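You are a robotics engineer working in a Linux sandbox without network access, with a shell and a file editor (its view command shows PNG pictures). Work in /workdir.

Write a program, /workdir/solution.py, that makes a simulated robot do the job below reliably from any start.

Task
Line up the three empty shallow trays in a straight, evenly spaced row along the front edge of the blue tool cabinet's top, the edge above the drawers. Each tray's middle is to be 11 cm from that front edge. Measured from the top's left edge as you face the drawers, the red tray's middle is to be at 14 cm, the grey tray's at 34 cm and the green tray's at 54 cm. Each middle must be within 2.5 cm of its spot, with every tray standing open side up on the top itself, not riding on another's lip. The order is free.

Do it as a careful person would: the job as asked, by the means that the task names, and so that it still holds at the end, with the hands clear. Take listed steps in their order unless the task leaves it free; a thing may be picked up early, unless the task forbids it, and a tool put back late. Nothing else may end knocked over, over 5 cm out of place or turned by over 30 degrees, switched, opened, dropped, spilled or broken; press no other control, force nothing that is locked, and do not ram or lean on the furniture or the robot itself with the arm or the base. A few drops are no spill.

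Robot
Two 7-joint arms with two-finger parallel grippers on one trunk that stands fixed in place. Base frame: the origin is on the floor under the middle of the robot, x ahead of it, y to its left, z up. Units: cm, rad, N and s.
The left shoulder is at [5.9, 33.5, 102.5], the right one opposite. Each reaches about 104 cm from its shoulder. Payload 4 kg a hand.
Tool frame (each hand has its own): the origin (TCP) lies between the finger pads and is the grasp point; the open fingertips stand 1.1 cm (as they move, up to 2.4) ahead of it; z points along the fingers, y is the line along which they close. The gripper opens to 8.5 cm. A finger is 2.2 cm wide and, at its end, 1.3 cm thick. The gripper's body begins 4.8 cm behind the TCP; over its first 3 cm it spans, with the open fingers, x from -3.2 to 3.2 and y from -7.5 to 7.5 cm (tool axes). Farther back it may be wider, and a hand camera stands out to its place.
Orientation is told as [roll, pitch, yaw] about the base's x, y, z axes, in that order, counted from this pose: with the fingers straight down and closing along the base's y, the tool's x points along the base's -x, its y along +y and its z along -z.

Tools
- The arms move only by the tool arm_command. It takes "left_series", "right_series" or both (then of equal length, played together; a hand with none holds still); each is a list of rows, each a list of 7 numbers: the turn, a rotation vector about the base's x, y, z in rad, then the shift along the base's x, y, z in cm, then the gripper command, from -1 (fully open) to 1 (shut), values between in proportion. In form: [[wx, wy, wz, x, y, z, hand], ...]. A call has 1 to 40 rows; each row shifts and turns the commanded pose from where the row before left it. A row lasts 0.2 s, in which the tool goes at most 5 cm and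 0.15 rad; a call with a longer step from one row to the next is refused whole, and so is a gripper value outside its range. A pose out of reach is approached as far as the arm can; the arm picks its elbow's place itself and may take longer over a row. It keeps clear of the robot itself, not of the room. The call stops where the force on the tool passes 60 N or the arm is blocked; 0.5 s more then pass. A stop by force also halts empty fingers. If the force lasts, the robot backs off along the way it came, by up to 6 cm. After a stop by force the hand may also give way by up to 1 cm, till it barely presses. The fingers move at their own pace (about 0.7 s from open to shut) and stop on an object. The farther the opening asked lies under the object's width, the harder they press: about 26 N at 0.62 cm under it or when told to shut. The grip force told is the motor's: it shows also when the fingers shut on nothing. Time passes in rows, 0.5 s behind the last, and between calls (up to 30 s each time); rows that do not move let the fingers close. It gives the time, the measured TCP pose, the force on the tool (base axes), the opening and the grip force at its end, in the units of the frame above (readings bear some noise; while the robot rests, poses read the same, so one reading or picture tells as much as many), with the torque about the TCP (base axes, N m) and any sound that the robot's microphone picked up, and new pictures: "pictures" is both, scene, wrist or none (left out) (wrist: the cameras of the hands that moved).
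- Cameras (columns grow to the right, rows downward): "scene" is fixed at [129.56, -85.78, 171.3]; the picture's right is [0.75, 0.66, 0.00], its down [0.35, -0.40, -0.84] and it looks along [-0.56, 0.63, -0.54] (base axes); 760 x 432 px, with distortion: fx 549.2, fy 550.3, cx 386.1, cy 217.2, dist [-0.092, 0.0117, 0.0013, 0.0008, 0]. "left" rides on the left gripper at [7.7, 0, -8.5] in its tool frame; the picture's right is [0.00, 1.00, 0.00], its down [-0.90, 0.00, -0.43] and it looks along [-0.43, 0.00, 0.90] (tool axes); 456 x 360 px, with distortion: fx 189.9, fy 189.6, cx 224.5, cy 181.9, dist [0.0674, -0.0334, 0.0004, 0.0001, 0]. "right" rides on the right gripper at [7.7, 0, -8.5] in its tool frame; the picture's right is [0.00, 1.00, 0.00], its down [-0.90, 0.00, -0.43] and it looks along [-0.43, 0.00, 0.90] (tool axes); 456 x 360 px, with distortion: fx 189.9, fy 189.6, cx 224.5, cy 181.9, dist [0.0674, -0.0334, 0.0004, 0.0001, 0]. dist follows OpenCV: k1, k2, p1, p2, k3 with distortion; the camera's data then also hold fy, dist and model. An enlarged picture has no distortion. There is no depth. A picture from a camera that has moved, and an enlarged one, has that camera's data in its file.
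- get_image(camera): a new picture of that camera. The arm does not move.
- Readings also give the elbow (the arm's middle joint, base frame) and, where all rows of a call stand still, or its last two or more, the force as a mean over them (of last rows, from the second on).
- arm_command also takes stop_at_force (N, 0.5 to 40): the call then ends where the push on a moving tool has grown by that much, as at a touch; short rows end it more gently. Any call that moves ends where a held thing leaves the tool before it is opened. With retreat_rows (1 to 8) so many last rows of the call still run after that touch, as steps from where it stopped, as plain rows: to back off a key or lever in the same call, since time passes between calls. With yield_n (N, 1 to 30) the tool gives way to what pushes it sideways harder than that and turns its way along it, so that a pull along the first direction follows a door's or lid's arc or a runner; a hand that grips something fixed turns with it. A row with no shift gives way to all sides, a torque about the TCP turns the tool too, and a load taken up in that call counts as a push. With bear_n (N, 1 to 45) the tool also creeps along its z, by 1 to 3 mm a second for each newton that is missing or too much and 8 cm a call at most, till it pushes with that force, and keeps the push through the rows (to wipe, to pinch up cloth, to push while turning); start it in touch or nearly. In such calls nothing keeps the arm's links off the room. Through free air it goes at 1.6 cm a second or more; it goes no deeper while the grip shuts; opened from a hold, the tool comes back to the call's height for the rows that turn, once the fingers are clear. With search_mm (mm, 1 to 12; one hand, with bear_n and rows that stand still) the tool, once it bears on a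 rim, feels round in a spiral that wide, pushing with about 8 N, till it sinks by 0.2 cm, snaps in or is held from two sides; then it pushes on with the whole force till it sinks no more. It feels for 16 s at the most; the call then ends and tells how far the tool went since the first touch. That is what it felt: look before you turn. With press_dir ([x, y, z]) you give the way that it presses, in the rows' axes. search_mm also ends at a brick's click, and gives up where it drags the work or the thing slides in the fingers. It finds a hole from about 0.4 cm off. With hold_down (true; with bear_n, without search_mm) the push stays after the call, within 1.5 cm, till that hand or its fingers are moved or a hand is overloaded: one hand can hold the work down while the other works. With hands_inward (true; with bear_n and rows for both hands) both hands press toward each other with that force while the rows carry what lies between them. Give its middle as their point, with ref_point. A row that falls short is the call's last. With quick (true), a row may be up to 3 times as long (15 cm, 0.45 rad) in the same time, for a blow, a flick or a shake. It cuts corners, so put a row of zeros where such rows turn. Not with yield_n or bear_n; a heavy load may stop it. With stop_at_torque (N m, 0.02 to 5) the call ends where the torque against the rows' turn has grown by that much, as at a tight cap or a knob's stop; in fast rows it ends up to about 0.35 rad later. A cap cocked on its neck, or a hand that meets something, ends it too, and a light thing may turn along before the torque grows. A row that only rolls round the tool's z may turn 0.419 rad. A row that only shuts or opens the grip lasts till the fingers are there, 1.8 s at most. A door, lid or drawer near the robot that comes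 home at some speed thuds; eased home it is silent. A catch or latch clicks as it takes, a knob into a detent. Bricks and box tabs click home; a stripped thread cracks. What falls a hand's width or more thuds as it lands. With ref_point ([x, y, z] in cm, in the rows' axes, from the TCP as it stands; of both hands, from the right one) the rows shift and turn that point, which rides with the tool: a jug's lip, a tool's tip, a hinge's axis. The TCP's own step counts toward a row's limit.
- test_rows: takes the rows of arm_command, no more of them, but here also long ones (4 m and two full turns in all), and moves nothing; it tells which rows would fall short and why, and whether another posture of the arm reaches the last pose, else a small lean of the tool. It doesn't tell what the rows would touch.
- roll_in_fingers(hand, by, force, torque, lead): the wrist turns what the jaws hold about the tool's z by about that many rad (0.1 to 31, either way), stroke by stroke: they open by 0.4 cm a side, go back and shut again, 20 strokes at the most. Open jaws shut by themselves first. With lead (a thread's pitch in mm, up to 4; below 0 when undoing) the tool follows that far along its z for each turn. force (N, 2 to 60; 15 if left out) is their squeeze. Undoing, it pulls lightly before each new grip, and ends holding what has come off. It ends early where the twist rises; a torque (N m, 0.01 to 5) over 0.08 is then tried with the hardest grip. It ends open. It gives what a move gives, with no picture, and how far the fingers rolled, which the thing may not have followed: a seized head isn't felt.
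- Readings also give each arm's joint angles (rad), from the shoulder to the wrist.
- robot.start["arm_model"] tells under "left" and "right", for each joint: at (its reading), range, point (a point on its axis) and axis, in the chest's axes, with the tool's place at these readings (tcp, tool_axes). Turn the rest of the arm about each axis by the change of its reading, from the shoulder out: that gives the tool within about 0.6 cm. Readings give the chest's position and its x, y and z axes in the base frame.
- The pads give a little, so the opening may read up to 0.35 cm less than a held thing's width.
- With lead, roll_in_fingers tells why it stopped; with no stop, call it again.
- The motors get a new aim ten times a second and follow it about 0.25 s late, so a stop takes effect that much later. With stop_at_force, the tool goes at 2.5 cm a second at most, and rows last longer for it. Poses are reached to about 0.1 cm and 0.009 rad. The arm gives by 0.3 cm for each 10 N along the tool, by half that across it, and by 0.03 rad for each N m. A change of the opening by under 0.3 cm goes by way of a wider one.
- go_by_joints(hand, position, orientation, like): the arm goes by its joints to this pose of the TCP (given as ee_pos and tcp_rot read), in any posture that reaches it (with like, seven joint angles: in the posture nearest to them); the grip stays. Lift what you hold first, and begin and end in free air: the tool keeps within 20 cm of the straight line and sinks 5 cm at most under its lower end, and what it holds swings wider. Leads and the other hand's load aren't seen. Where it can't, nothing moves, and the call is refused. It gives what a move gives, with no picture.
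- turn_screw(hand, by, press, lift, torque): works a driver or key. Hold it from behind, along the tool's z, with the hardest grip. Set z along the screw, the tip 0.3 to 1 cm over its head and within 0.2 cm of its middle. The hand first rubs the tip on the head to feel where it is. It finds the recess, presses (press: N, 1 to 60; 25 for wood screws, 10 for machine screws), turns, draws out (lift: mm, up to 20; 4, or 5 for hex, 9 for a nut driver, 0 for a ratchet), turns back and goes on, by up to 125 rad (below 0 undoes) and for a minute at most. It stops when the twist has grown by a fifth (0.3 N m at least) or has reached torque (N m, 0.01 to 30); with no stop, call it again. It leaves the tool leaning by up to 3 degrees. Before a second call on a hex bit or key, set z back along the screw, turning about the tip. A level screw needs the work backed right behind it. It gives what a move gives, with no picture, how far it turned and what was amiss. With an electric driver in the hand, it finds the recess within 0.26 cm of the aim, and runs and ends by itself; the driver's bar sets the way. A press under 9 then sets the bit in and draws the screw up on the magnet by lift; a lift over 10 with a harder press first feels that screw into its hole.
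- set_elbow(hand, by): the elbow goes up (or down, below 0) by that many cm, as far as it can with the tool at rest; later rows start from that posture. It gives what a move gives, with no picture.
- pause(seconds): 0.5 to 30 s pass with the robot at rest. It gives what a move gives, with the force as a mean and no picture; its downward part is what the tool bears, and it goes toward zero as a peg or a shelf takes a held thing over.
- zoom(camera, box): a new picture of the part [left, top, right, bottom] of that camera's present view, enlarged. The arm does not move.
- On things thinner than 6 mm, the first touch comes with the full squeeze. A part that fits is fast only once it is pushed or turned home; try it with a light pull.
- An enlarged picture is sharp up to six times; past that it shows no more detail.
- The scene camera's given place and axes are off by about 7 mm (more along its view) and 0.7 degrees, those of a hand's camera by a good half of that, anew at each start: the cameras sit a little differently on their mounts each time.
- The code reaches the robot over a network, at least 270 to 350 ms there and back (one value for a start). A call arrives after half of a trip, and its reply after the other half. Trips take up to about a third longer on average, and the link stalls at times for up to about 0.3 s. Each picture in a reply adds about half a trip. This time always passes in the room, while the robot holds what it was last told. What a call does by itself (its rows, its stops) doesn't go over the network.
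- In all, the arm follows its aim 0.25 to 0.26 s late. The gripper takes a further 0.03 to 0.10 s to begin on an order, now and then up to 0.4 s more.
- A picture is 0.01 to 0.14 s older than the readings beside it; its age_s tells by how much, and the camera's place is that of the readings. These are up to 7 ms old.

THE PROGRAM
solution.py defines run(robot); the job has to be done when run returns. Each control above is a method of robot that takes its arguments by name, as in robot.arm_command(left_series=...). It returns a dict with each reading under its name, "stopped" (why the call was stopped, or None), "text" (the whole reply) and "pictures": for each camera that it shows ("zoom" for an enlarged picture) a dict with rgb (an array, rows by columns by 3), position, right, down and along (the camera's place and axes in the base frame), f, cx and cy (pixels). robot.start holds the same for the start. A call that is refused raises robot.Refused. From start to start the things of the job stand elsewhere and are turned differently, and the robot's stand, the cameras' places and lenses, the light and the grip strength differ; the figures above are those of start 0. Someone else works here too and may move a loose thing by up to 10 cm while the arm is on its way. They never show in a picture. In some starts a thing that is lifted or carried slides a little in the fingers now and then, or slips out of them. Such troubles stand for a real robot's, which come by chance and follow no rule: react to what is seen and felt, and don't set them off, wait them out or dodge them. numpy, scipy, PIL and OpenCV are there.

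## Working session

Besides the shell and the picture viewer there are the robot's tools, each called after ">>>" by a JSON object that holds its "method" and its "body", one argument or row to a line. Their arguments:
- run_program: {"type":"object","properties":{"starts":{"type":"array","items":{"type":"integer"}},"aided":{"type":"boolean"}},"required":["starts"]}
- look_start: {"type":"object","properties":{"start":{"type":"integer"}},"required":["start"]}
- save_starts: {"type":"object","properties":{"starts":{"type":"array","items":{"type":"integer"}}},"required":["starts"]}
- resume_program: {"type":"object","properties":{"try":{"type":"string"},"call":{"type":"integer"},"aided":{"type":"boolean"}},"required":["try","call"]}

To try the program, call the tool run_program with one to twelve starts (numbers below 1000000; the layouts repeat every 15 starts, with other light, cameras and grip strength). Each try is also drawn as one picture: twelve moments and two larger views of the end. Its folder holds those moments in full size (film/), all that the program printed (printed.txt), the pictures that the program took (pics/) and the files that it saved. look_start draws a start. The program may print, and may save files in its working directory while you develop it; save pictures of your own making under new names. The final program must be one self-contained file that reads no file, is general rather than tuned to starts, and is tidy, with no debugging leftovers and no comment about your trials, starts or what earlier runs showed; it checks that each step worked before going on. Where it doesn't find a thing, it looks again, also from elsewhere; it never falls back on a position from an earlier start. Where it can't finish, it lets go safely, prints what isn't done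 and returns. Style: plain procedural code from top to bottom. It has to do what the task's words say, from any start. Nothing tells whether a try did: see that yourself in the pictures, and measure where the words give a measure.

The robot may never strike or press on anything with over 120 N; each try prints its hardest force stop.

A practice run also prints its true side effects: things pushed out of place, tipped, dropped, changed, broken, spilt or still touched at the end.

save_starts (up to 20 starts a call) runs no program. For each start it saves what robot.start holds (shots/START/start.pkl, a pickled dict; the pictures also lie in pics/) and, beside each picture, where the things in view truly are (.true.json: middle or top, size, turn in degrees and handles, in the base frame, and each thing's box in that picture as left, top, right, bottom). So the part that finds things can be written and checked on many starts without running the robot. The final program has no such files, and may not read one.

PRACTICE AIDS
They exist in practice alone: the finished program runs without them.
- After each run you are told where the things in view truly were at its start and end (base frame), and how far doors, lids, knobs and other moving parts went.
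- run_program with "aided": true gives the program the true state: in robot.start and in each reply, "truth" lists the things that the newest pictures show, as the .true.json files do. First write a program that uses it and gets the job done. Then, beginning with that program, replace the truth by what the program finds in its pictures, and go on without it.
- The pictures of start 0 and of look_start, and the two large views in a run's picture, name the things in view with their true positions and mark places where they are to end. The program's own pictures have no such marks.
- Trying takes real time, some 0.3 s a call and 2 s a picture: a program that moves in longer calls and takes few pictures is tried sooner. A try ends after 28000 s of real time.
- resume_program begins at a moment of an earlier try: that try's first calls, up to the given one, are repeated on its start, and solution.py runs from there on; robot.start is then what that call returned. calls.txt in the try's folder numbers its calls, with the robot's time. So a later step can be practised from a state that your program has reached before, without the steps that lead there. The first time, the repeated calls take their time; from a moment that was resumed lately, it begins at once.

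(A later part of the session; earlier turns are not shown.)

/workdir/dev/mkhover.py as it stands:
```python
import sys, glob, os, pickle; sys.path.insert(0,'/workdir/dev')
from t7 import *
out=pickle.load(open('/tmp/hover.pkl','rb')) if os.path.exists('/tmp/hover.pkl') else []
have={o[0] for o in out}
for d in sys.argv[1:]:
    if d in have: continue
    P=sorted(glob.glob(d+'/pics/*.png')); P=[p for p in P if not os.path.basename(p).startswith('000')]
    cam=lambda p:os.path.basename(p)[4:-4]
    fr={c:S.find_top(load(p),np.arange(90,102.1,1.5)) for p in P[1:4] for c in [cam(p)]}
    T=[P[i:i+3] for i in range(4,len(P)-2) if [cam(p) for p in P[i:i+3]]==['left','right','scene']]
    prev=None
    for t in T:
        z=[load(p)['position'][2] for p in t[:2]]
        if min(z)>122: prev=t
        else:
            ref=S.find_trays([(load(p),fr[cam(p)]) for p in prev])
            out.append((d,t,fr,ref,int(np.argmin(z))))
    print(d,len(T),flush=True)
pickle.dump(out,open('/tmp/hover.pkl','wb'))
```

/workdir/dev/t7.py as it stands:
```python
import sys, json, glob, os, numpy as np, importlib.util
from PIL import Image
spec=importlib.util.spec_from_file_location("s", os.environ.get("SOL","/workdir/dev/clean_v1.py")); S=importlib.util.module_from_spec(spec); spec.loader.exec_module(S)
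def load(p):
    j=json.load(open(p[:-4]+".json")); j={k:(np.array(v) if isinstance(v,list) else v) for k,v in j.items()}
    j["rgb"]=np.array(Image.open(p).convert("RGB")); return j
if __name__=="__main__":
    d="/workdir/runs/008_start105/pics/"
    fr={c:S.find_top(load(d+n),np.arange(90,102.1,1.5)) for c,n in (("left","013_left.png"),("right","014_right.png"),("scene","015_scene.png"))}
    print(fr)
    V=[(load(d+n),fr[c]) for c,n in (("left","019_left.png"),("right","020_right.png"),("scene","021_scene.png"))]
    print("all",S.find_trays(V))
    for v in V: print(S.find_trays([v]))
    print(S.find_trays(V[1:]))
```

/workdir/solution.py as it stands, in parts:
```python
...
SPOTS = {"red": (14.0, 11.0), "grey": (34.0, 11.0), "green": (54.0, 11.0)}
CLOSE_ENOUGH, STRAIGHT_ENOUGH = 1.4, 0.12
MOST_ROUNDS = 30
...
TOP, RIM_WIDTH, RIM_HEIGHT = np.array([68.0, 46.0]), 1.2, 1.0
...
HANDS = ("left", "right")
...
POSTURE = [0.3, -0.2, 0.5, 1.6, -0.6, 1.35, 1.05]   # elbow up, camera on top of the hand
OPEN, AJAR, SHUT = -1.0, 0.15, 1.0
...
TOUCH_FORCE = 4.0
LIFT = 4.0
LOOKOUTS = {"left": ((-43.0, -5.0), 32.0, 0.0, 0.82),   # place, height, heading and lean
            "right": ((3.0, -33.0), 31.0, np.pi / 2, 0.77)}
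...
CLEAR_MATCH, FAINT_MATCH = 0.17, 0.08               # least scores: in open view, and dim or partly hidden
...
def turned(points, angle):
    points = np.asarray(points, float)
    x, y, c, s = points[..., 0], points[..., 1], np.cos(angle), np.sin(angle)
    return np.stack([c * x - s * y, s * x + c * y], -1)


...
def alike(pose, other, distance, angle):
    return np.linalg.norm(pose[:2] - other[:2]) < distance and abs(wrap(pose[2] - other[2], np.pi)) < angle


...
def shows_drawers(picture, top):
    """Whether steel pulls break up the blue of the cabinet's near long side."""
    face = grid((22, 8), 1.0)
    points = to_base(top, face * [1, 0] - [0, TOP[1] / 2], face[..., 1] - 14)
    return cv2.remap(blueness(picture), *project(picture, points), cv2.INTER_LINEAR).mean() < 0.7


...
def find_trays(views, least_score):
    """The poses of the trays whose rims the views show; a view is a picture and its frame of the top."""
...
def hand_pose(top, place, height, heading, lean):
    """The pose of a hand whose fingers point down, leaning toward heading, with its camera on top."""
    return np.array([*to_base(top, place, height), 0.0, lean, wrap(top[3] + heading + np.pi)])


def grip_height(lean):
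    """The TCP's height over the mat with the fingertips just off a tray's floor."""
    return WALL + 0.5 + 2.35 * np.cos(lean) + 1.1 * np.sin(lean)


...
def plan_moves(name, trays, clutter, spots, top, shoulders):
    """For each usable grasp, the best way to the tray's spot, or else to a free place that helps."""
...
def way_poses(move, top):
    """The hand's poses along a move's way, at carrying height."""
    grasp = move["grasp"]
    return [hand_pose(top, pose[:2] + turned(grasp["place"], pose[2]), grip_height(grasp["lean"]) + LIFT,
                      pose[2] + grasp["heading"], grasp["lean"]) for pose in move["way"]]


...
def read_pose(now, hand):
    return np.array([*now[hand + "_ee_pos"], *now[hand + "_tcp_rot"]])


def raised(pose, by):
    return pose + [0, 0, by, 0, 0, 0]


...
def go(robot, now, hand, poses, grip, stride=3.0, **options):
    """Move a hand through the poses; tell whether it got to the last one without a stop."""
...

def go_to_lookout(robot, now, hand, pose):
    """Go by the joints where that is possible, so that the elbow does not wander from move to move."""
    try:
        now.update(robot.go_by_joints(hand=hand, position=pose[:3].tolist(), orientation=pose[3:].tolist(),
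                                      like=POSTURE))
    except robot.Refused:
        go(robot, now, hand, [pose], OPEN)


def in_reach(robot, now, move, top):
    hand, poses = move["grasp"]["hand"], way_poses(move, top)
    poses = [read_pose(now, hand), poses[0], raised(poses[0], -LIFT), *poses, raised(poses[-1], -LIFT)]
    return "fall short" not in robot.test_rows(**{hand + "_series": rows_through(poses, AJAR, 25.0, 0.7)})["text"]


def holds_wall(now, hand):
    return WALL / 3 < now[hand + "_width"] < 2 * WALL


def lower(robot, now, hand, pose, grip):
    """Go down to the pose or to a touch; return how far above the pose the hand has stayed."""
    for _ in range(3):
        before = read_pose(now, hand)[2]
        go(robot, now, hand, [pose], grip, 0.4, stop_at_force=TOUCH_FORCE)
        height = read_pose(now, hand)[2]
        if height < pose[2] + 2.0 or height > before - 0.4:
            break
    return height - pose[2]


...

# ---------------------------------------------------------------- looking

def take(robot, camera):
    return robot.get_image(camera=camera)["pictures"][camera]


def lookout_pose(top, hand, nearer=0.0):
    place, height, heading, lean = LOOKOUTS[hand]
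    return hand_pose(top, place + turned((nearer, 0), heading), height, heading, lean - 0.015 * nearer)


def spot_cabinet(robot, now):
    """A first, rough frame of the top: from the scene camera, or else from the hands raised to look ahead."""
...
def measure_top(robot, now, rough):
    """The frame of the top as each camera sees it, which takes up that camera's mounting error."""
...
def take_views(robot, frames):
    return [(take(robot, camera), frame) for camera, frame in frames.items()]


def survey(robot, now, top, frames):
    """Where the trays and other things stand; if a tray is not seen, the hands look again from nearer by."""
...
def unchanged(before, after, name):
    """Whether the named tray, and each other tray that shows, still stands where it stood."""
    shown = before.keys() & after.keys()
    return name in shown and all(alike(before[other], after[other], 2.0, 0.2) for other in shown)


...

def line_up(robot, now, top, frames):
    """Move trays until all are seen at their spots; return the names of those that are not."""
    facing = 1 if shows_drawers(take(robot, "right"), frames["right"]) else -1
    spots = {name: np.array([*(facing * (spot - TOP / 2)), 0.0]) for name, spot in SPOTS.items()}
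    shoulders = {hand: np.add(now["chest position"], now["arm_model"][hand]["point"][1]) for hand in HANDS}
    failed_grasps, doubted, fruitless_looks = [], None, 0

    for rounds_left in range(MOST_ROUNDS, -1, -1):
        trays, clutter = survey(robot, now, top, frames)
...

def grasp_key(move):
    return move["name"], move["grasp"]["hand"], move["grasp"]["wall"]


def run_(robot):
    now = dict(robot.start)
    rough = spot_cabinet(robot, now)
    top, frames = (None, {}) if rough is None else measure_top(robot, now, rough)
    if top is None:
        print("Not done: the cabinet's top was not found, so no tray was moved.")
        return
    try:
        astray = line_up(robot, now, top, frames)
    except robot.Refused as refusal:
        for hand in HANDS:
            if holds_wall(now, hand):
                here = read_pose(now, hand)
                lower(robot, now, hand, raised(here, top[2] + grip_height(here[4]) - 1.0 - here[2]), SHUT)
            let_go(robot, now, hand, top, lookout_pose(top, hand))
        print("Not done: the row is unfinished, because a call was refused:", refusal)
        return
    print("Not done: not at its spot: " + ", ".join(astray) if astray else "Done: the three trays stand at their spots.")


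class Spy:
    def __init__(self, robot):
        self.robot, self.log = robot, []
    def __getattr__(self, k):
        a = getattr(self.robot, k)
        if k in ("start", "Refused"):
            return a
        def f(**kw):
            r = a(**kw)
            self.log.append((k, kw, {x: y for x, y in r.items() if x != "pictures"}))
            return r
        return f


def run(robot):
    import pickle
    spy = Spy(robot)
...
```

```bash
cd /workdir && cp dev/clean_v2.py dev/clean_v3.py && python3 - <<'EOF'
p='/workdir/dev/clean_v3.py'
s=open(p).read()
def rep(a,b):
    global s
    assert s.count(a)==1,(s.count(a),a)
    s=s.replace(a,b)

rep('''def go_to_lookout(robot, now, hand, pose):
    """Go by the joints where that is possible, so that the elbow does not wander from move to move."""
    try:
        now.update(robot.go_by_joints(hand=hand, position=pose[:3].tolist(), orientation=pose[3:].tolist(),
                                      like=POSTURE))
    except robot.Refused:
        go(robot, now, hand, [pose], OPEN)
''','''def go_to_lookout(robot, now, hand, pose):
    """Go by the joints where that is possible, so that the elbow does not wander from move to move."""
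    try:
        now.update(robot.go_by_joints(hand=hand, position=pose[:3].tolist(), orientation=pose[3:].tolist(),
                                      like=POSTURE))
    except robot.Refused:
        go(robot, now, hand, [pose], OPEN)
''')

a=s.index('def lower(robot'); b=s.index('# ---------------------------------------------------------------- looking')
s=s[:a]+'''def lower(robot, now, hand, height, grip):
    """Go straight down to that height or to a touch; return how far above it the hand has stayed."""
    pose = read_pose(now, hand)
    pose[2] = height
    for _ in range(3):
        before = read_pose(now, hand)[2]
        go(robot, now, hand, [pose], grip, 0.4, stop_at_force=TOUCH_FORCE)
        after = read_pose(now, hand)[2]
        if after < height + 2.0 or after > before - 0.4:
            break
    return after - height


def let_go(robot, now, hand, top):
    """Open the fingers, lift them off the tray and withdraw to the lookout."""
    here, lookout = read_pose(now, hand), lookout_pose(top, hand)
    go(robot, now, hand, [here], AJAR)
    clear = raised(here, max(top[2] + grip_height(here[4]) + LIFT - here[2], 0))
    go(robot, now, hand, [clear], AJAR, 1.5)
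    go(robot, now, hand, [np.array([*(clear[:3] + lookout[:3]) / 2, *clear[3:]])], OPEN)
    go_to_lookout(robot, now, hand, lookout)


def shift_tray(robot, now, hand, poses):
    """From above the wall: pinch it, carry the tray and set it down. Return what went wrong, if anything."""
    if lower(robot, now, hand, poses[0][2] - LIFT - 1.5, AJAR) > 2.3:
        return "the fingers came down on something"
    gripping = raised(read_pose(now, hand), 0.5)
    go(robot, now, hand, [gripping], AJAR)
    go(robot, now, hand, [gripping], SHUT)
    if not holds_wall(now, hand):
        return "the fingers missed the wall"

    poses = [raised(pose, gripping[2] + LIFT - pose[2]) for pose in poses]
    lifted = go(robot, now, hand, poses[:1], SHUT, 1.0) and holds_wall(now, hand)
    carried = lifted and go(robot, now, hand, poses[1:], SHUT, 1.6)
    if not holds_wall(now, hand):
        return "it slipped out of the fingers"

    stayed_above = lower(robot, now, hand, gripping[2] - 1.0, SHUT)
    if not holds_wall(now, hand):
        return "it slipped out on the way down"
    if not carried:
        return "the carry was cut short"
    if stayed_above > 3.5:
        go(robot, now, hand, poses[::-1], SHUT, 1.6)
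        lower(robot, now, hand, gripping[2] - 1.0, SHUT)
        return "something was in the way, so it was put back"
    return None


'''+s[b:]

# lookout_pose belongs with the other hand poses
lp='''def lookout_pose(top, hand, nearer=0.0):
    place, height, heading, lean = LOOKOUTS[hand]
    return hand_pose(top, place + turned((nearer, 0), heading), height, heading, lean - 0.015 * nearer)


'''
rep(lp,'')
rep('def grip_height(lean):',lp+'def grip_height(lean):')

a=s.index('def line_up(robot')
s=s[:a]+'''def grasp_key(move):
    return move["name"], move["grasp"]["hand"], move["grasp"]["wall"]


def line_up(robot, now, top, frames):
    """Move trays until all are seen at their spots; return what is left undone."""
    facing = 1 if shows_drawers(take(robot, "right"), frames["right"]) else -1
    spots = {name: np.array([*(facing * (spot - TOP / 2)), 0.0]) for name, spot in SPOTS.items()}
    shoulders = {hand: np.add(now["chest position"], now["arm_model"][hand]["point"][1]) for hand in HANDS}
    failed_grasps, doubted, fruitless_looks = [], None, 0

    for rounds_left in range(MOST_ROUNDS, -1, -1):
        trays, clutter = survey(robot, now, top, frames)
        astray = [name for name, pose in trays.items() if not alike(pose, spots[name], CLOSE_ENOUGH, STRAIGHT_ENOUGH)]
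        if (not astray and len(trays) == len(spots)) or not rounds_left or fruitless_looks == 2:
            break

        moves = [move for name in astray for move in plan_moves(name, trays, clutter, spots, top, shoulders)]
        moves.sort(key=lambda move: move["cost"] + 20 * failed_grasps.count(grasp_key(move)))
        move = next((move for move in moves[:40] if in_reach(robot, now, move, top)), None)
        fruitless_looks = 0 if move else fruitless_looks + 1
        if move is None:
            continue
        name, hand, poses = move["name"], move["grasp"]["hand"], way_poses(move, top)

        # A last look from above the wall, unless that look has just raised a false alarm.
        false_alarm, doubted = doubted is not None and unchanged(doubted, trays, name), None
        if not go(robot, now, hand, poses[:1], AJAR):
            trouble = "the hand did not get there"
        elif not false_alarm and not unchanged(trays, find_trays(take_views(robot, frames), FAINT_MATCH), name):
            trouble, doubted = "something seems to have been moved", trays
        else:
            trouble = shift_tray(robot, now, hand, poses)
        let_go(robot, now, hand, top)
        print(f"The {name} tray, {hand} hand:", trouble or "set down")
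        if trouble and doubted is None:
            failed_grasps.append(grasp_key(move))

    for name, pose in trays.items():
        from_left, from_front = facing * pose[:2] + TOP / 2
        print(f"The {name} tray stands {from_left:.1f} cm from the left edge and {from_front:.1f} cm from the front.")
    return ([f"the {name} tray was not found" for name in spots if name not in trays]
            + [f"the {name} tray is not square on its spot" for name in astray])


def run(robot):
    now = dict(robot.start)
    rough = spot_cabinet(robot, now)
    top, frames = (None, {}) if rough is None else measure_top(robot, now, rough)
    if top is None:
        print("Not done: the cabinet's top was not found, so no tray was moved.")
        return

    try:
        undone = line_up(robot, now, top, frames)
    except robot.Refused as refusal:
        undone = [f"the row is unfinished, because a call was refused ({refusal})"]
        for hand in HANDS:
            if holds_wall(now, hand):
                lower(robot, now, hand, top[2] + grip_height(read_pose(now, hand)[4]) - 1.0, SHUT)
            let_go(robot, now, hand, top)
    undone += [f"the {hand} hand is not clear" for hand in HANDS if read_pose(now, hand)[2] < top[2] + 15]
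    print("Not done: " + "; ".join(undone) if undone else "Done: the three trays stand at their spots.")
'''
open(p,'w').write(s)
EOF
cp dev/clean_v3.py solution.py; awk 'length>120' solution.py; python3 -c "import solution"; diff dev/clean_v2.py dev/clean_v3.py | head -120
```

```text
246a247,251
> def lookout_pose(top, hand, nearer=0.0):
>     place, height, heading, lean = LOOKOUTS[hand]
>     return hand_pose(top, place + turned((nearer, 0), heading), height, heading, lean - 0.015 * nearer)
> 
> 
379,380c384,387
< def lower(robot, now, hand, pose, grip):
<     """Go down to the pose or to a touch; return how far above the pose the hand has stayed."""
---
> def lower(robot, now, hand, height, grip):
>     """Go straight down to that height or to a touch; return how far above it the hand has stayed."""
>     pose = read_pose(now, hand)
>     pose[2] = height
384,385c391,392
<         height = read_pose(now, hand)[2]
<         if height < pose[2] + 2.0 or height > before - 0.4:
---
>         after = read_pose(now, hand)[2]
>         if after < height + 2.0 or after > before - 0.4:
387c394
<     return height - pose[2]
---
>     return after - height
390,392c397,399
< def let_go(robot, now, hand, top, lookout):
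<     """Open the fingers, lift them off the tray and withdraw."""
<     here = read_pose(now, hand)
---
> def let_go(robot, now, hand, top):
>     """Open the fingers, lift them off the tray and withdraw to the lookout."""
>     here, lookout = read_pose(now, hand), lookout_pose(top, hand)
402c409
<     if lower(robot, now, hand, raised(poses[0], -LIFT - 1.5), AJAR) > 2.3:
---
>     if lower(robot, now, hand, poses[0][2] - LIFT - 1.5, AJAR) > 2.3:
411c418,419
<     carried = go(robot, now, hand, poses[:1], SHUT, 1.0) and go(robot, now, hand, poses[1:], SHUT, 1.6)
---
>     lifted = go(robot, now, hand, poses[:1], SHUT, 1.0) and holds_wall(now, hand)
>     carried = lifted and go(robot, now, hand, poses[1:], SHUT, 1.6)
414,415c422,423
<     here = read_pose(now, hand)
<     stayed_above = lower(robot, now, hand, raised(here, gripping[2] - 1.0 - here[2]), SHUT)
---
> 
>     stayed_above = lower(robot, now, hand, gripping[2] - 1.0, SHUT)
417a426,427
>     if not carried:
>         return "the carry was cut short"
419,420c429,430
<         if carried and go(robot, now, hand, poses[::-1], SHUT, 1.6):
<             lower(robot, now, hand, raised(poses[0], -LIFT - 1.0), SHUT)
---
>         go(robot, now, hand, poses[::-1], SHUT, 1.6)
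>         lower(robot, now, hand, gripping[2] - 1.0, SHUT)
422c432
<     return None if carried else "the carry was cut short"
---
>     return None
431,435d440
< def lookout_pose(top, hand, nearer=0.0):
<     place, height, heading, lean = LOOKOUTS[hand]
<     return hand_pose(top, place + turned((nearer, 0), heading), height, heading, lean - 0.015 * nearer)
< 
< 
492a498,501
> def grasp_key(move):
>     return move["name"], move["grasp"]["hand"], move["grasp"]["wall"]
> 
> 
494c503
<     """Move trays until all are seen at their spots; return the names of those that are not."""
---
>     """Move trays until all are seen at their spots; return what is left undone."""
502,507c511,512
<         astray = [name for name in spots
<                   if name not in trays or not alike(trays[name], spots[name], CLOSE_ENOUGH, STRAIGHT_ENOUGH)]
<         print("Seen:", ", ".join(f"{name} {facing * pose[0] + TOP[0] / 2:.1f} from the left, "
<                                  f"{facing * pose[1] + TOP[1] / 2:.1f} from the front"
<                                  for name, pose in sorted(trays.items())))
<         if not astray or not rounds_left:
---
>         astray = [name for name, pose in trays.items() if not alike(pose, spots[name], CLOSE_ENOUGH, STRAIGHT_ENOUGH)]
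>         if (not astray and len(trays) == len(spots)) or not rounds_left or fruitless_looks == 2:
510,511c515
<         moves = [move for name in astray if name in trays
<                  for move in plan_moves(name, trays, clutter, spots, top, shoulders)]
---
>         moves = [move for name in astray for move in plan_moves(name, trays, clutter, spots, top, shoulders)]
513a518
>         fruitless_looks = 0 if move else fruitless_looks + 1
515,517d519
<             fruitless_looks += 1
<             if fruitless_looks == 3:
<                 break
521c523
<         # A last look from above the wall, unless it has just raised a false alarm.
---
>         # A last look from above the wall, unless that look has just raised a false alarm.
529c531
<         let_go(robot, now, hand, top, lookout_pose(top, hand))
---
>         let_go(robot, now, hand, top)
533d534
<     return astray
535,537c536,540
< 
< def grasp_key(move):
<     return move["name"], move["grasp"]["hand"], move["grasp"]["wall"]
---
>     for name, pose in trays.items():
>         from_left, from_front = facing * pose[:2] + TOP / 2
>         print(f"The {name} tray stands {from_left:.1f} cm from the left edge and {from_front:.1f} cm from the front.")
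>     return ([f"the {name} tray was not found" for name in spots if name not in trays]
>             + [f"the {name} tray is not square on its spot" for name in astray])
546a550
> 
548c552
<         astray = line_up(robot, now, top, frames)
```

>>> {"method": "run_program", "body": {
  "starts": [150,151,152,153,154,155,156,157,158,159,160,161]
}}

```text
start 150: the program ran to its end; ended at 212 s after 109 calls; force stops 0; side effects: none; picture: runs/011_start150/film.png
truly, at the start (base frame, cm): reject tray middle [62.4, -3.4, 97.6], turned -45.0 degrees; tool cabinet top top [67.5, 3.8, 96.0], turned -45.0 degrees; blanks tray middle [75.0, 3.8, 97.6], turned -45.0 degrees; finished parts tray middle [52.3, 23.3, 97.6], turned -45.0 degrees; top tool cabinet drawer middle [59.7, -3.9, 84.1], slid to 0.0 (shut 0.0, open 37.5)
truly, at the end (base frame, cm): reject tray middle [44.8, 9.2, 97.6], turned -45.0 degrees; tool cabinet top top [67.5, 3.8, 96.0], turned -45.0 degrees; blanks tray middle [59.5, -5.2, 97.6], turned -45.0 degrees; finished parts tray middle [73.1, -18.5, 97.6], turned -45.0 degrees
truly, parts that move: top tool cabinet drawer slides from 0 (shut) to 375 (open) mm: 0 at the start, 0 to 0 on the way, 0 at the end; second tool cabinet drawer slides from 0 (shut) to 375 (open) mm: 0 at the start, 0 to 0 on the way, 0 at the end; third tool cabinet drawer slides from 0 (shut) to 375 (open) mm: 0 at the start, 0 to 0 on the way, 0 at the end
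The red tray, left hand: something seems to have been moved
The red tray, right hand: set down
The grey tray, left hand: set down
The green tray, right hand: it slipped out of the fingers
The green tray, right hand: it slipped out of the fingers
The green tray, left hand: set down
The green tray stands 53.8 cm from the left edge and 11.5 cm from the front.
The red tray stands 13.8 cm from the left edge and 11.2 cm from the front.
The grey tray stands 34.2 cm from the left edge and 11.2 cm from the front.
Done: the three trays stand at their spots.

start 151: the program ran to its end; ended at 156 s after 76 calls; force stops 0; side effects: none; picture: runs/011_start151/film.png
truly, at the start (base frame, cm): reject tray middle [65.4, -4.9, 97.6], turned -45.0 degrees; tool cabinet top top [71.0, 0.3, 96.0], turned -45.0 degrees; blanks tray middle [78.5, -0.3, 97.6], turned -45.0 degrees; finished parts tray middle [59.0, 23.7, 97.6], turned -45.0 degrees; top tool cabinet drawer middle [63.3, -7.4, 84.1], slid to 0.0 (shut 0.0, open 37.5)
truly, at the end (base frame, cm): reject tray middle [48.0, 5.7, 97.6], turned -44.0 degrees; tool cabinet top top [71.0, 0.3, 96.0], turned -45.0 degrees; blanks tray middle [62.5, -8.6, 97.6], turned -45.0 degrees; finished parts tray middle [76.5, -22.7, 97.6], turned -45.0 degrees
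truly, parts that move: top tool cabinet drawer slides from 0 (shut) to 375 (open) mm: 0 at the start, 0 to 0 on the way, 0 at the end; second tool cabinet drawer slides from 0 (shut) to 375 (open) mm: 0 at the start, 0 to 0 on the way, 0 at the end
The red tray, left hand: something seems to have been moved
The red tray, left hand: set down
The grey tray, left hand: set down
The green tray, left hand: set down
The red tray stands 14.0 cm from the left edge and 11.0 cm from the front.
The grey tray stands 34.2 cm from the left edge and 11.2 cm from the front.
The green tray stands 54.0 cm from the left edge and 10.8 cm from the front.
Done: the three trays stand at their spots.

start 152: the program ran to its end; ended at 133 s after 64 calls; force stops 0; side effects: none; picture: runs/011_start152/film.png
truly, at the start (base frame, cm): reject tray middle [60.7, -4.5, 97.6], turned -45.0 degrees; tool cabinet top top [67.5, 3.8, 96.0], turned -45.0 degrees; blanks tray middle [76.0, 7.0, 97.6], turned -45.0 degrees; finished parts tray middle [59.5, 19.0, 97.6], turned -45.0 degrees; top tool cabinet drawer middle [59.7, -3.9, 84.1], slid to 0.0 (shut 0.0, open 37.5)
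truly, at the end (base frame, cm): reject tray middle [45.1, 8.7, 97.6], turned -45.0 degrees; tool cabinet top top [67.5, 3.8, 96.0], turned -45.0 degrees; blanks tray middle [58.9, -5.5, 97.6], turned -45.0 degrees; finished parts tray middle [73.5, -18.8, 97.6], turned -46.0 degrees
truly, parts that move: top tool cabinet drawer slides from 0 (shut) to 375 (open) mm: 0 at the start, 0 to 0 on the way, 0 at the end; second tool cabinet drawer slides from 0 (shut) to 375 (open) mm: 0 at the start, 0 to 0 on the way, 0 at the end; third tool cabinet drawer slides from 0 (shut) to 375 (open) mm: 0 at the start, 0 to 0 on the way, 0 at the end
The red tray, left hand: set down
The grey tray, left hand: set down
The green tray, right hand: set down
The red tray stands 14.2 cm from the left edge and 10.8 cm from the front.
The green tray stands 53.5 cm from the left edge and 11.5 cm from the front.
The grey tray stands 34.1 cm from the left edge and 10.5 cm from the front.
Done: the three trays stand at their spots.

start 153: the program ran to its end; ended at 277 s after 149 calls; force stops 0; side effects: none; picture: runs/011_start153/film.png
truly, at the start (base frame, cm): reject tray middle [64.3, -3.5, 97.6], turned -45.0 degrees; tool cabinet top top [71.0, 0.3, 96.0], turned -45.0 degrees; blanks tray middle [78.6, 8.0, 97.6], turned -45.0 degrees; finished parts tray middle [64.1, 17.6, 97.6], turned -45.0 degrees; top tool cabinet drawer middle [63.3, -7.4, 84.1], slid to 0.0 (shut 0.0, open 37.5)
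truly, at the end (base frame, cm): reject tray middle [48.5, 5.6, 97.6], turned -45.0 degrees; tool cabinet top top [71.0, 0.3, 96.0], turned -45.0 degrees; blanks tray middle [62.8, -8.2, 97.6], turned -45.0 degrees; finished parts tray middle [76.9, -22.5, 97.6], turned -44.0 degrees
truly, parts that move: top tool cabinet drawer slides from 0 (shut) to 375 (open) mm: 0 at the start, 0 to 0 on the way, 0 at the end; second tool cabinet drawer slides from 0 (shut) to 375 (open) mm: 0 at the start, 0 to 0 on the way, 0 at the end; third tool cabinet drawer slides from 0 (shut) to 375 (open) mm: 0 at the start, 0 to 0 on the way, 0 at the end
The red tray, left hand: it slipped out of the fingers
The red tray, left hand: set down
The grey tray, left hand: set down
The green tray, right hand: it slipped out of the fingers
The green tray, left hand: it slipped out of the fingers
The green tray, right hand: it slipped out on the way down
The green tray, right hand: it slipped out of the fingers
The green tray, left hand: set down
The red tray stands 14.2 cm from the left edge and 11.1 cm from the front.
The green tray stands 54.0 cm from the left edge and 11.0 cm from the front.
The grey tray stands 34.4 cm from the left edge and 11.3 cm from the front.
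Done: the three trays stand at their spots.

start 154: the program ran to its end; ended at 247 s after 127 calls; force stops 0; side effects: none; picture: runs/011_start154/film.png
truly, at the start (base frame, cm): reject tray middle [64.3, -3.5, 97.6], turned -45.0 degrees; tool cabinet top top [71.0, 0.3, 96.0], turned -45.0 degrees; blanks tray middle [76.3, 5.1, 97.6], turned -45.0 degrees; finished parts tray middle [60.2, 15.5, 97.6], turned -45.0 degrees; top tool cabinet drawer middle [63.3, -7.4, 84.1], slid to 0.0 (shut 0.0, open 37.5)
truly, at the end (base frame, cm): reject tray middle [48.4, 5.3, 97.6], turned -45.0 degrees; tool cabinet top top [71.0, 0.3, 96.0], turned -45.0 degrees; blanks tray middle [62.4, -8.7, 97.6], turned -45.0 degrees; finished parts tray middle [76.7, -22.9, 97.6], turned -45.0 degrees
truly, parts that move: top tool cabinet drawer slides from 0 (shut) to 375 (open) mm: 0 at the start, 0 to 0 on the way, 0 at the end; second tool cabinet drawer slides from 0 (shut) to 375 (open) mm: 0 at the start, 0 to 0 on the way, 0 at the end; third tool cabinet drawer slides from 0 (shut) to 375 (open) mm: 0 at the start, 0 to 0 on the way, 0 at the end
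The red tray, left hand: something seems to have been moved
The red tray, left hand: it slipped out of the fingers
The red tray, left hand: set down
The grey tray, left hand: it slipped out of the fingers
The grey tray, left hand: set down
The green tray, right hand: it slipped out of the fingers
The green tray, left hand: set down
The red tray stands 14.2 cm from the left edge and 11.0 cm from the front.
The green tray stands 54.0 cm from the left edge and 10.8 cm from the front.
The grey tray stands 34.4 cm from the left edge and 10.8 cm from the front.
Done: the three trays stand at their spots.

start 155: the program ran to its end; ended at 152 s after 73 calls; force stops 0; side effects: none; picture: runs/011_start155/film.png
truly, at the start (base frame, cm): reject tray middle [72.8, -1.1, 97.6], turned -45.0 degrees; tool cabinet top top [74.5, 3.8, 96.0], turned -45.0 degrees; blanks tray middle [84.1, 7.8, 97.6], turned -45.0 degrees; finished parts tray middle [66.5, 17.8, 97.6], turned -45.0 degrees
truly, at the end (base frame, cm): reject tray middle [51.9, 9.2, 97.6], turned -45.0 degrees; tool cabinet top top [74.5, 3.8, 96.0], turned -45.0 degrees; blanks tray middle [66.0, -4.9, 97.6], turned -45.0 degrees; finished parts tray middle [79.9, -18.8, 97.6], turned -45.0 degrees
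truly, parts that move: top tool cabinet drawer slides from 0 (shut) to 375 (open) mm: 0 at the start, 0 to 0 on the way, 0 at the end; second tool cabinet drawer slides from 0 (shut) to 375 (open) mm: 0 at the start, 0 to 0 on the way, 0 at the end; third tool cabinet drawer slides from 0 (shut) to 375 (open) mm: 0 at the start, 0 to 0 on the way, 0 at the end
The red tray, left hand: something seems to have been moved
The red tray, left hand: set down
The grey tray, left hand: set down
The green tray, right hand: set down
The red tray stands 13.8 cm from the left edge and 11.2 cm from the front.
The green tray stands 53.5 cm from the left edge and 10.8 cm from the front.
The grey tray stands 33.8 cm from the left edge and 10.7 cm from the front.
Done: the three trays stand at their spots.

start 156: the program ran to its end; ended at 177 s after 93 calls; force stops 0; side effects: none; picture: runs/011_start156/film.png
truly, at the start (base frame, cm): reject tray middle [63.4, -4.3, 97.6], turned -45.0 degrees; tool cabinet top top [71.0, 0.3, 96.0], turned -45.0 degrees; blanks tray middle [78.7, 7.7, 97.6], turned -45.0 degrees; finished parts tray middle [62.0, 19.4, 97.6], turned -45.0 degrees; top tool cabinet drawer middle [63.3, -7.4, 84.1], slid to 0.0 (shut 0.0, open 37.5)
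truly, at the end (base frame, cm): reject tray middle [48.6, 5.8, 97.6], turned -45.0 degrees; tool cabinet top top [71.0, 0.3, 96.0], turned -45.0 degrees; blanks tray middle [62.5, -8.6, 97.6], turned -45.0 degrees; finished parts tray middle [77.3, -22.9, 97.6], turned -45.0 degrees
truly, parts that move: top tool cabinet drawer slides from 0 (shut) to 375 (open) mm: 0 at the start, 0 to 0 on the way, 0 at the end; second tool cabinet drawer slides from 0 (shut) to 375 (open) mm: 0 at the start, 0 to 0 on the way, 0 at the end
The red tray, left hand: something seems to have been moved
The red tray, right hand: set down
The grey tray, left hand: set down
The green tray, right hand: it slipped out of the fingers
The green tray, left hand: set down
The green tray stands 54.2 cm from the left edge and 11.2 cm from the front.
The red tray stands 14.0 cm from the left edge and 11.5 cm from the front.
The grey tray stands 33.8 cm from the left edge and 11.0 cm from the front.
Done: the three trays stand at their spots.

start 157: the program ran to its end; ended at 154 s after 76 calls; force stops 0; side effects: none; picture: runs/011_start157/film.png
truly, at the start (base frame, cm): reject tray middle [59.4, -2.0, 97.6], turned -45.0 degrees; tool cabinet top top [67.5, 3.8, 96.0], turned -45.0 degrees; blanks tray middle [73.0, 8.6, 97.6], turned -45.0 degrees; finished parts tray middle [53.7, 23.4, 97.6], turned -45.0 degrees
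truly, at the end (base frame, cm): reject tray middle [44.9, 9.3, 97.6], turned -45.0 degrees; tool cabinet top top [67.5, 3.8, 96.0], turned -45.0 degrees; blanks tray middle [59.3, -5.1, 97.6], turned -45.0 degrees; finished parts tray middle [73.0, -18.9, 97.6], turned -45.0 degrees
truly, parts that move: top tool cabinet drawer slides from 0 (shut) to 375 (open) mm: 0 at the start, 0 to 0 on the way, 0 at the end; second tool cabinet drawer slides from 0 (shut) to 375 (open) mm: 0 at the start, 0 to 0 on the way, 0 at the end
The red tray, left hand: something seems to have been moved
The red tray, left hand: set down
The grey tray, left hand: set down
The green tray, left hand: set down
The grey tray stands 34.5 cm from the left edge and 11.2 cm from the front.
The red tray stands 13.8 cm from the left edge and 11.2 cm from the front.
The green tray stands 53.5 cm from the left edge and 11.0 cm from the front.
Done: the three trays stand at their spots.

start 158: the program ran to its end; ended at 226 s after 116 calls; force stops 0; side effects: none; picture: runs/011_start158/film.png
truly, at the start (base frame, cm): reject tray middle [63.4, -6.4, 97.6], turned -45.0 degrees; tool cabinet top top [71.0, 0.3, 96.0], turned -45.0 degrees; blanks tray middle [75.6, 3.2, 97.6], turned -45.0 degrees; finished parts tray middle [60.3, 17.2, 97.6], turned -45.0 degrees; top tool cabinet drawer middle [63.3, -7.4, 84.1], slid to 0.0 (shut 0.0, open 37.5)
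truly, at the end (base frame, cm): reject tray middle [48.5, 6.0, 97.6], turned -45.0 degrees; tool cabinet top top [71.0, 0.3, 96.0], turned -45.0 degrees; blanks tray middle [62.2, -7.9, 97.6], turned -45.0 degrees; finished parts tray middle [76.3, -22.0, 97.6], turned -45.0 degrees
truly, parts that move: top tool cabinet drawer slides from 0 (shut) to 375 (open) mm: 0 at the start, 0 to 0 on the way, 0 at the end; second tool cabinet drawer slides from 0 (shut) to 375 (open) mm: 0 at the start, 0 to 0 on the way, 0 at the end; third tool cabinet drawer slides from 0 (shut) to 375 (open) mm: 0 at the start, 0 to 0 on the way, 0 at the end
The red tray, left hand: set down
The grey tray, left hand: set down
The green tray, right hand: it slipped out of the fingers
The green tray, left hand: it slipped out on the way down
The green tray, right hand: it slipped out of the fingers
The green tray, right hand: set down
The red tray stands 13.8 cm from the left edge and 11.5 cm from the front.
The grey tray stands 33.8 cm from the left edge and 11.2 cm from the front.
The green tray stands 53.2 cm from the left edge and 11.2 cm from the front.
Done: the three trays stand at their spots.

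start 159: the program ran to its end; ended at 280 s after 142 calls; force stops 0; side effects: none; picture: runs/011_start159/film.png
truly, at the start (base frame, cm): reject tray middle [62.9, -2.1, 97.6], turned -45.0 degrees; tool cabinet top top [67.5, 3.8, 96.0], turned -45.0 degrees; blanks tray middle [75.7, 7.4, 97.6], turned -45.0 degrees; finished parts tray middle [61.2, 21.1, 97.6], turned -45.0 degrees; top tool cabinet drawer middle [59.7, -3.9, 84.1], slid to 0.0 (shut 0.0, open 37.5)
truly, at the end (base frame, cm): reject tray middle [44.7, 9.2, 97.6], turned -45.0 degrees; tool cabinet top top [67.5, 3.8, 96.0], turned -45.0 degrees; blanks tray middle [58.9, -4.5, 97.6], turned -45.0 degrees; finished parts tray middle [73.4, -19.2, 97.6], turned -45.0 degrees
truly, parts that move: top tool cabinet drawer slides from 0 (shut) to 375 (open) mm: 0 at the start, 0 to 0 on the way, 0 at the end; second tool cabinet drawer slides from 0 (shut) to 375 (open) mm: 0 at the start, 0 to 0 on the way, 0 at the end; third tool cabinet drawer slides from 0 (shut) to 375 (open) mm: 0 at the start, 0 to 0 on the way, 0 at the end
The red tray, left hand: something seems to have been moved
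The red tray, left hand: set down
The grey tray, left hand: it slipped out of the fingers
The grey tray, left hand: it slipped out of the fingers
The grey tray, right hand: set down
The green tray, right hand: it slipped out of the fingers
The green tray, left hand: it slipped out of the fingers
The green tray, left hand: set down
The red tray stands 13.8 cm from the left edge and 11.0 cm from the front.
The green tray stands 54.2 cm from the left edge and 11.2 cm from the front.
The grey tray stands 33.5 cm from the left edge and 11.2 cm from the front.
Done: the three trays stand at their spots.

start 160: the program ran to its end; ended at 167 s after 85 calls; force stops 0; side effects: none; picture: runs/011_start160/film.png
truly, at the start (base frame, cm): reject tray middle [70.7, -4.4, 97.6], turned -45.0 degrees; tool cabinet top top [74.5, -3.3, 96.0], turned -45.0 degrees; blanks tray middle [84.9, -0.6, 97.6], turned -45.0 degrees; finished parts tray middle [65.0, 16.6, 97.6], turned -45.0 degrees; top tool cabinet drawer middle [66.8, -11.0, 84.1], slid to 0.0 (shut 0.0, open 37.5)
truly, at the end (base frame, cm): reject tray middle [51.9, 2.1, 97.6], turned -45.0 degrees; tool cabinet top top [74.5, -3.3, 96.0], turned -45.0 degrees; blanks tray middle [65.9, -11.9, 97.6], turned -45.0 degrees; finished parts tray middle [80.3, -26.0, 97.6], turned -45.0 degrees
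truly, parts that move: top tool cabinet drawer slides from 0 (shut) to 375 (open) mm: 0 at the start, 0 to 0 on the way, 0 at the end; second tool cabinet drawer slides from 0 (shut) to 375 (open) mm: 0 at the start, 0 to 0 on the way, 0 at the end; third tool cabinet drawer slides from 0 (shut) to 375 (open) mm: 0 at the start, 0 to 0 on the way, 0 at the end
The red tray, left hand: set down
The grey tray, left hand: something seems to have been moved
The grey tray, left hand: something seems to have been moved
The grey tray, left hand: set down
The green tray, right hand: set down
The red tray stands 13.8 cm from the left edge and 11.2 cm from the front.
The green tray stands 53.8 cm from the left edge and 11.0 cm from the front.
The grey tray stands 33.5 cm from the left edge and 11.0 cm from the front.
Done: the three trays stand at their spots.

start 161: the program ran to its end; ended at 158 s after 81 calls; force stops 0; side effects: none; picture: runs/011_start161/film.png
truly, at the start (base frame, cm): reject tray middle [60.8, 0.0, 97.6], turned -45.0 degrees; tool cabinet top top [67.5, 3.8, 96.0], turned -45.0 degrees; blanks tray middle [76.2, 5.7, 97.6], turned -45.0 degrees; finished parts tray middle [58.6, 24.0, 97.6], turned -45.0 degrees; top tool cabinet drawer middle [59.7, -3.9, 84.1], slid to 0.0 (shut 0.0, open 37.5)
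truly, at the end (base frame, cm): reject tray middle [45.1, 9.6, 97.6], turned -45.0 degrees; tool cabinet top top [67.5, 3.8, 96.0], turned -45.0 degrees; blanks tray middle [59.0, -4.3, 97.6], turned -45.0 degrees; finished parts tray middle [73.0, -18.8, 97.6], turned -45.0 degrees
truly, parts that move: top tool cabinet drawer slides from 0 (shut) to 375 (open) mm: 0 at the start, 0 to 0 on the way, 0 at the end; second tool cabinet drawer slides from 0 (shut) to 375 (open) mm: 0 at the start, 0 to 0 on the way, 0 at the end; third tool cabinet drawer slides from 0 (shut) to 375 (open) mm: 0 at the start, 0 to 0 on the way, 0 at the end
The red tray, left hand: set down
The grey tray, left hand: it slipped out of the fingers
The grey tray, left hand: set down
The green tray, right hand: set down
The red tray stands 14.5 cm from the left edge and 11.8 cm from the front.
The green tray stands 54.0 cm from the left edge and 11.2 cm from the front.
The grey tray stands 33.9 cm from the left edge and 11.5 cm from the front.
Done: the three trays stand at their spots.
```

View /workdir/runs/011_start153/film.png

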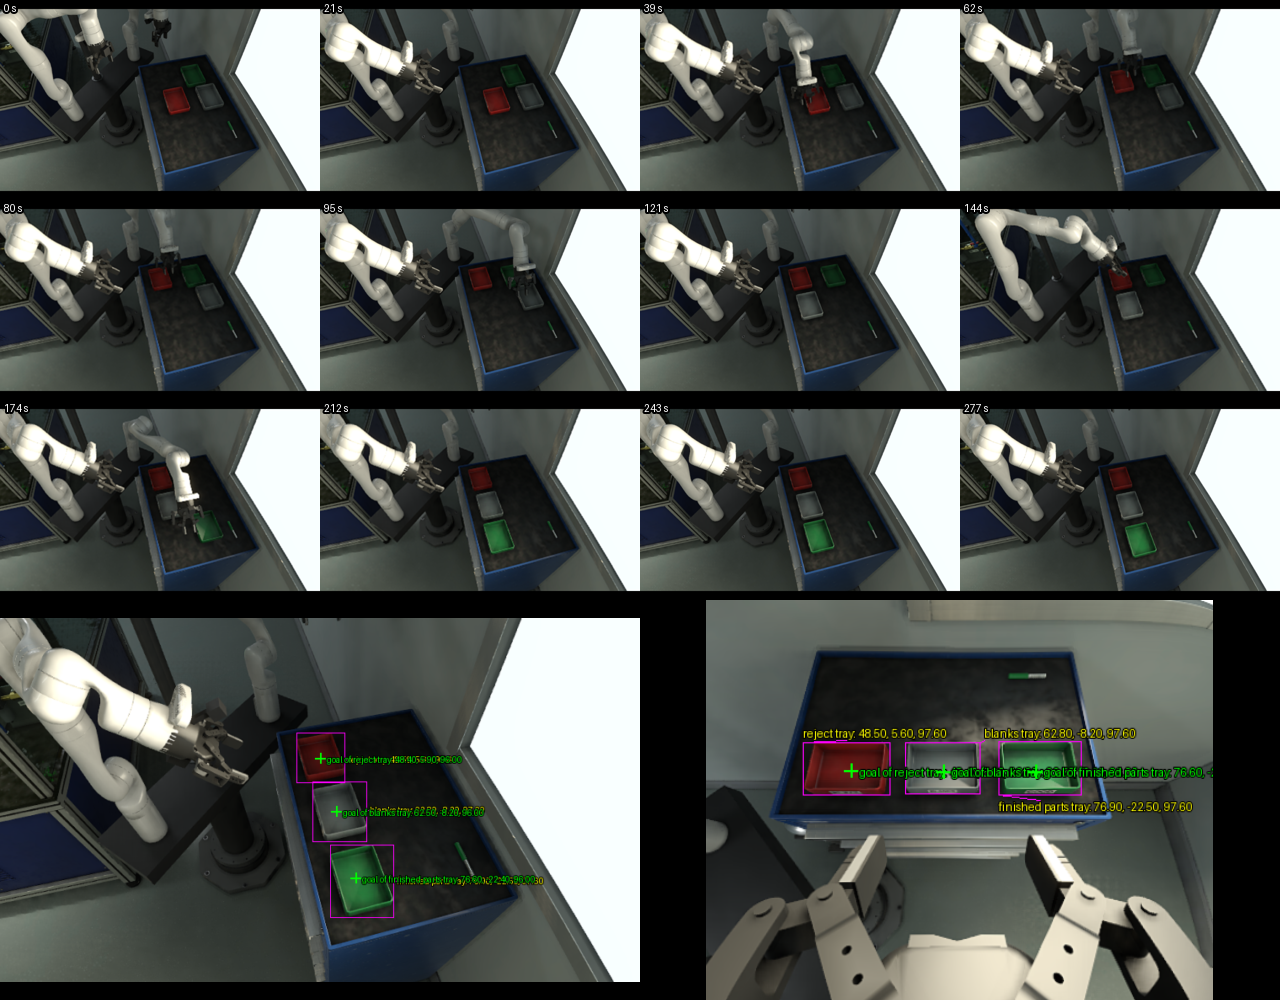

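```bash
cd /workdir && python3 dev/mkhover.py runs/011_start160 runs/010_start132 && cat > dev/t17.py <<'EOF'
import sys, glob, os, pickle; sys.path.insert(0,'/workdir/dev')
from t7 import *
np.set_printoptions(precision=2,suppress=True,linewidth=200)
for d,t,fr,ref,h in pickle.load(open('/tmp/hover.pkl','rb')):
    if d not in sys.argv[1:]: continue
    V=[(load(p),fr[c]) for p,c in zip(t,('left','right','scene'))]
    r=S.find_trays(V)
    print(d,t[0][-12:-9],h,{n:(ref[n],r[n][0],round(r[n][1],2)) for n in ['grey']})
EOF
SOL=/tmp/s0.py python3 dev/t17.py runs/011_start160 runs/010_start132 | sed 's/array//g'
```

```text
runs/011_start160 10
runs/010_start132 8
runs/011_start160 016 0 {'grey': (([5.5, 9.5, 0. ]), ([5.25, 9.5 , 0.  ]), 0.28)}
runs/011_start160 039 0 {'grey': (([5.25, 9.75, 0.  ]), ([ 0.01,  7.5 , -0.03]), 0.13)}
runs/011_start160 053 0 {'grey': (([-0.01,  7.27,  0.07]), ([0.49, 7.52, 0.03]), 0.12)}
runs/011_start160 086 1 {'grey': (([ -0.43, -12.24,  -0.03]), ([ -0.5, -12. ,   0. ]), 0.28)}
runs/010_start132 016 1 {'grey': (([4.  , 9.75, 0.  ]), ([4.25, 9.75, 0.  ]), 0.36)}
runs/010_start132 039 0 {'grey': (([4.  , 9.75, 0.  ]), ([3.75, 9.75, 0.  ]), 0.19)}
runs/010_start132 073 1 {'grey': (([ -0.25, -12.  ,   0.  ]), ([ -0.75, -12.  ,   0.  ]), 0.41)}
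```

```bash
cd /workdir && sed -i "s/for n in \['grey'\]/for n in ['red','green']/" dev/t17.py && SOL=/tmp/s0.py python3 dev/t17.py runs/011_start160 runs/010_start132 | sed 's/array//g'
```

```text
runs/011_start160 016 0 {'red': (([-2.25, -3.5 ,  0.  ]), ([-1.75, -3.5 ,  0.  ]), 0.27), 'green': (([-20.78,   7.53,   0.03]), ([-21.  ,   7.75,   0.  ]), 0.11)}
runs/011_start160 039 0 {'red': (([-20.  , -11.75,   0.  ]), ([-20.25, -11.5 ,   0.  ]), 0.61), 'green': (([-20.78,   7.53,   0.03]), ([-21.5 ,   7.75,   0.  ]), 0.26)}
runs/011_start160 053 0 {'red': (([-20.  , -11.75,   0.  ]), ([-20.25, -11.5 ,   0.  ]), 0.62), 'green': (([-20.78,   7.53,   0.03]), ([-20.55,   5.43,  -0.1 ]), 0.14)}
runs/011_start160 086 1 {'red': (([-20.25, -11.75,   0.  ]), ([-20.25, -12.25,   0.  ]), 0.43), 'green': (([-20.78,   7.53,   0.03]), ([-20.75,   7.75,   0.  ]), 0.24)}
runs/010_start132 016 1 {'red': (([ 0.75, -4.75,  0.  ]), ([ 0.5 , -4.25,  0.  ]), 0.35), 'green': (([-21.  ,   5.25,   0.  ]), ([-20.46,   5.54,   0.03]), 0.55)}
runs/010_start132 039 0 {'red': (([-20.5 , -11.75,   0.  ]), ([-20.5 , -11.75,   0.  ]), 0.65), 'green': (([-21.  ,   5.25,   0.  ]), ([-24.  ,   5.75,   0.  ]), 0.19)}
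runs/010_start132 073 1 {'red': (([-20.  , -11.75,   0.  ]), ([-20.5, -12. ,   0. ]), 0.28), 'green': (([-21.  ,   5.25,   0.  ]), ([-20.75,   5.75,   0.  ]), 0.26)}
```

```bash
cd /workdir && cat > dev/mkfault.py <<'EOF'
import sys
s=open(sys.argv[1]).read()
s=s.replace("def run(robot):","def run_(robot):")
s+='''

_ft, _fts, _pm, _st = find_top, find_trays, plan_moves, shift_tray
N = {"trays": 0, "shift": 0}
def find_top(p, h):
    r = None if p["rgb"].shape[1] > 500 else _ft(p, h)
    print("  find_top", p["rgb"].shape[1], r)
    return r
def find_trays(v, l):
    r = _fts(v, l); N["trays"] += 1
    if N["trays"] <= 4: print("  look", {k: x.round(1).tolist() for k, x in r.items()})
    if N["trays"] <= 3: r.pop("grey", None)
    return r
def plan_moves(name, trays, *a):
    ms = _pm(name, trays, *a)
    if N["shift"] == 0:
        ms = [m for m in ms if name == "red"]
        for m in ms: m["way"] = [m["way"][0], trays["grey"] + [-4, -4, 0]]
    return ms
def shift_tray(robot, now, hand, poses):
    N["shift"] += 1
    if N["shift"] == int(%s):
        global lower
        _l = lower
        def lower(robot, now, hand, height, grip):
            global lower
            if grip == SHUT:
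                lower = _l
                robot.arm_command(left_series=[[0, 0, 0, 50, 0, 0, 1]])
            return _l(robot, now, hand, height, grip)
    return _st(robot, now, hand, poses)
def run(robot):
    run_(robot)
''' % sys.argv[2]
s=s.replace('''        global lower
        _l = lower
        def lower(robot, now, hand, height, grip):
            global lower
            if grip == SHUT:
                lower = _l
                robot.arm_command(left_series=[[0, 0, 0, 50, 0, 0, 1]])
            return _l(robot, now, hand, height, grip)
''','''        G = globals(); _l = G["lower"]
        def low(robot, now, hand, height, grip):
            if grip == SHUT:
                G["lower"] = _l
                robot.arm_command(left_series=[[0, 0, 0, 50, 0, 0, 1]])
            return _l(robot, now, hand, height, grip)
        G["lower"] = low
''')
open('solution.py','w').write(s)
EOF
python3 dev/mkfault.py dev/clean_v3.py 3 && python3 -c "import solution"
```

```text
(no output)
```

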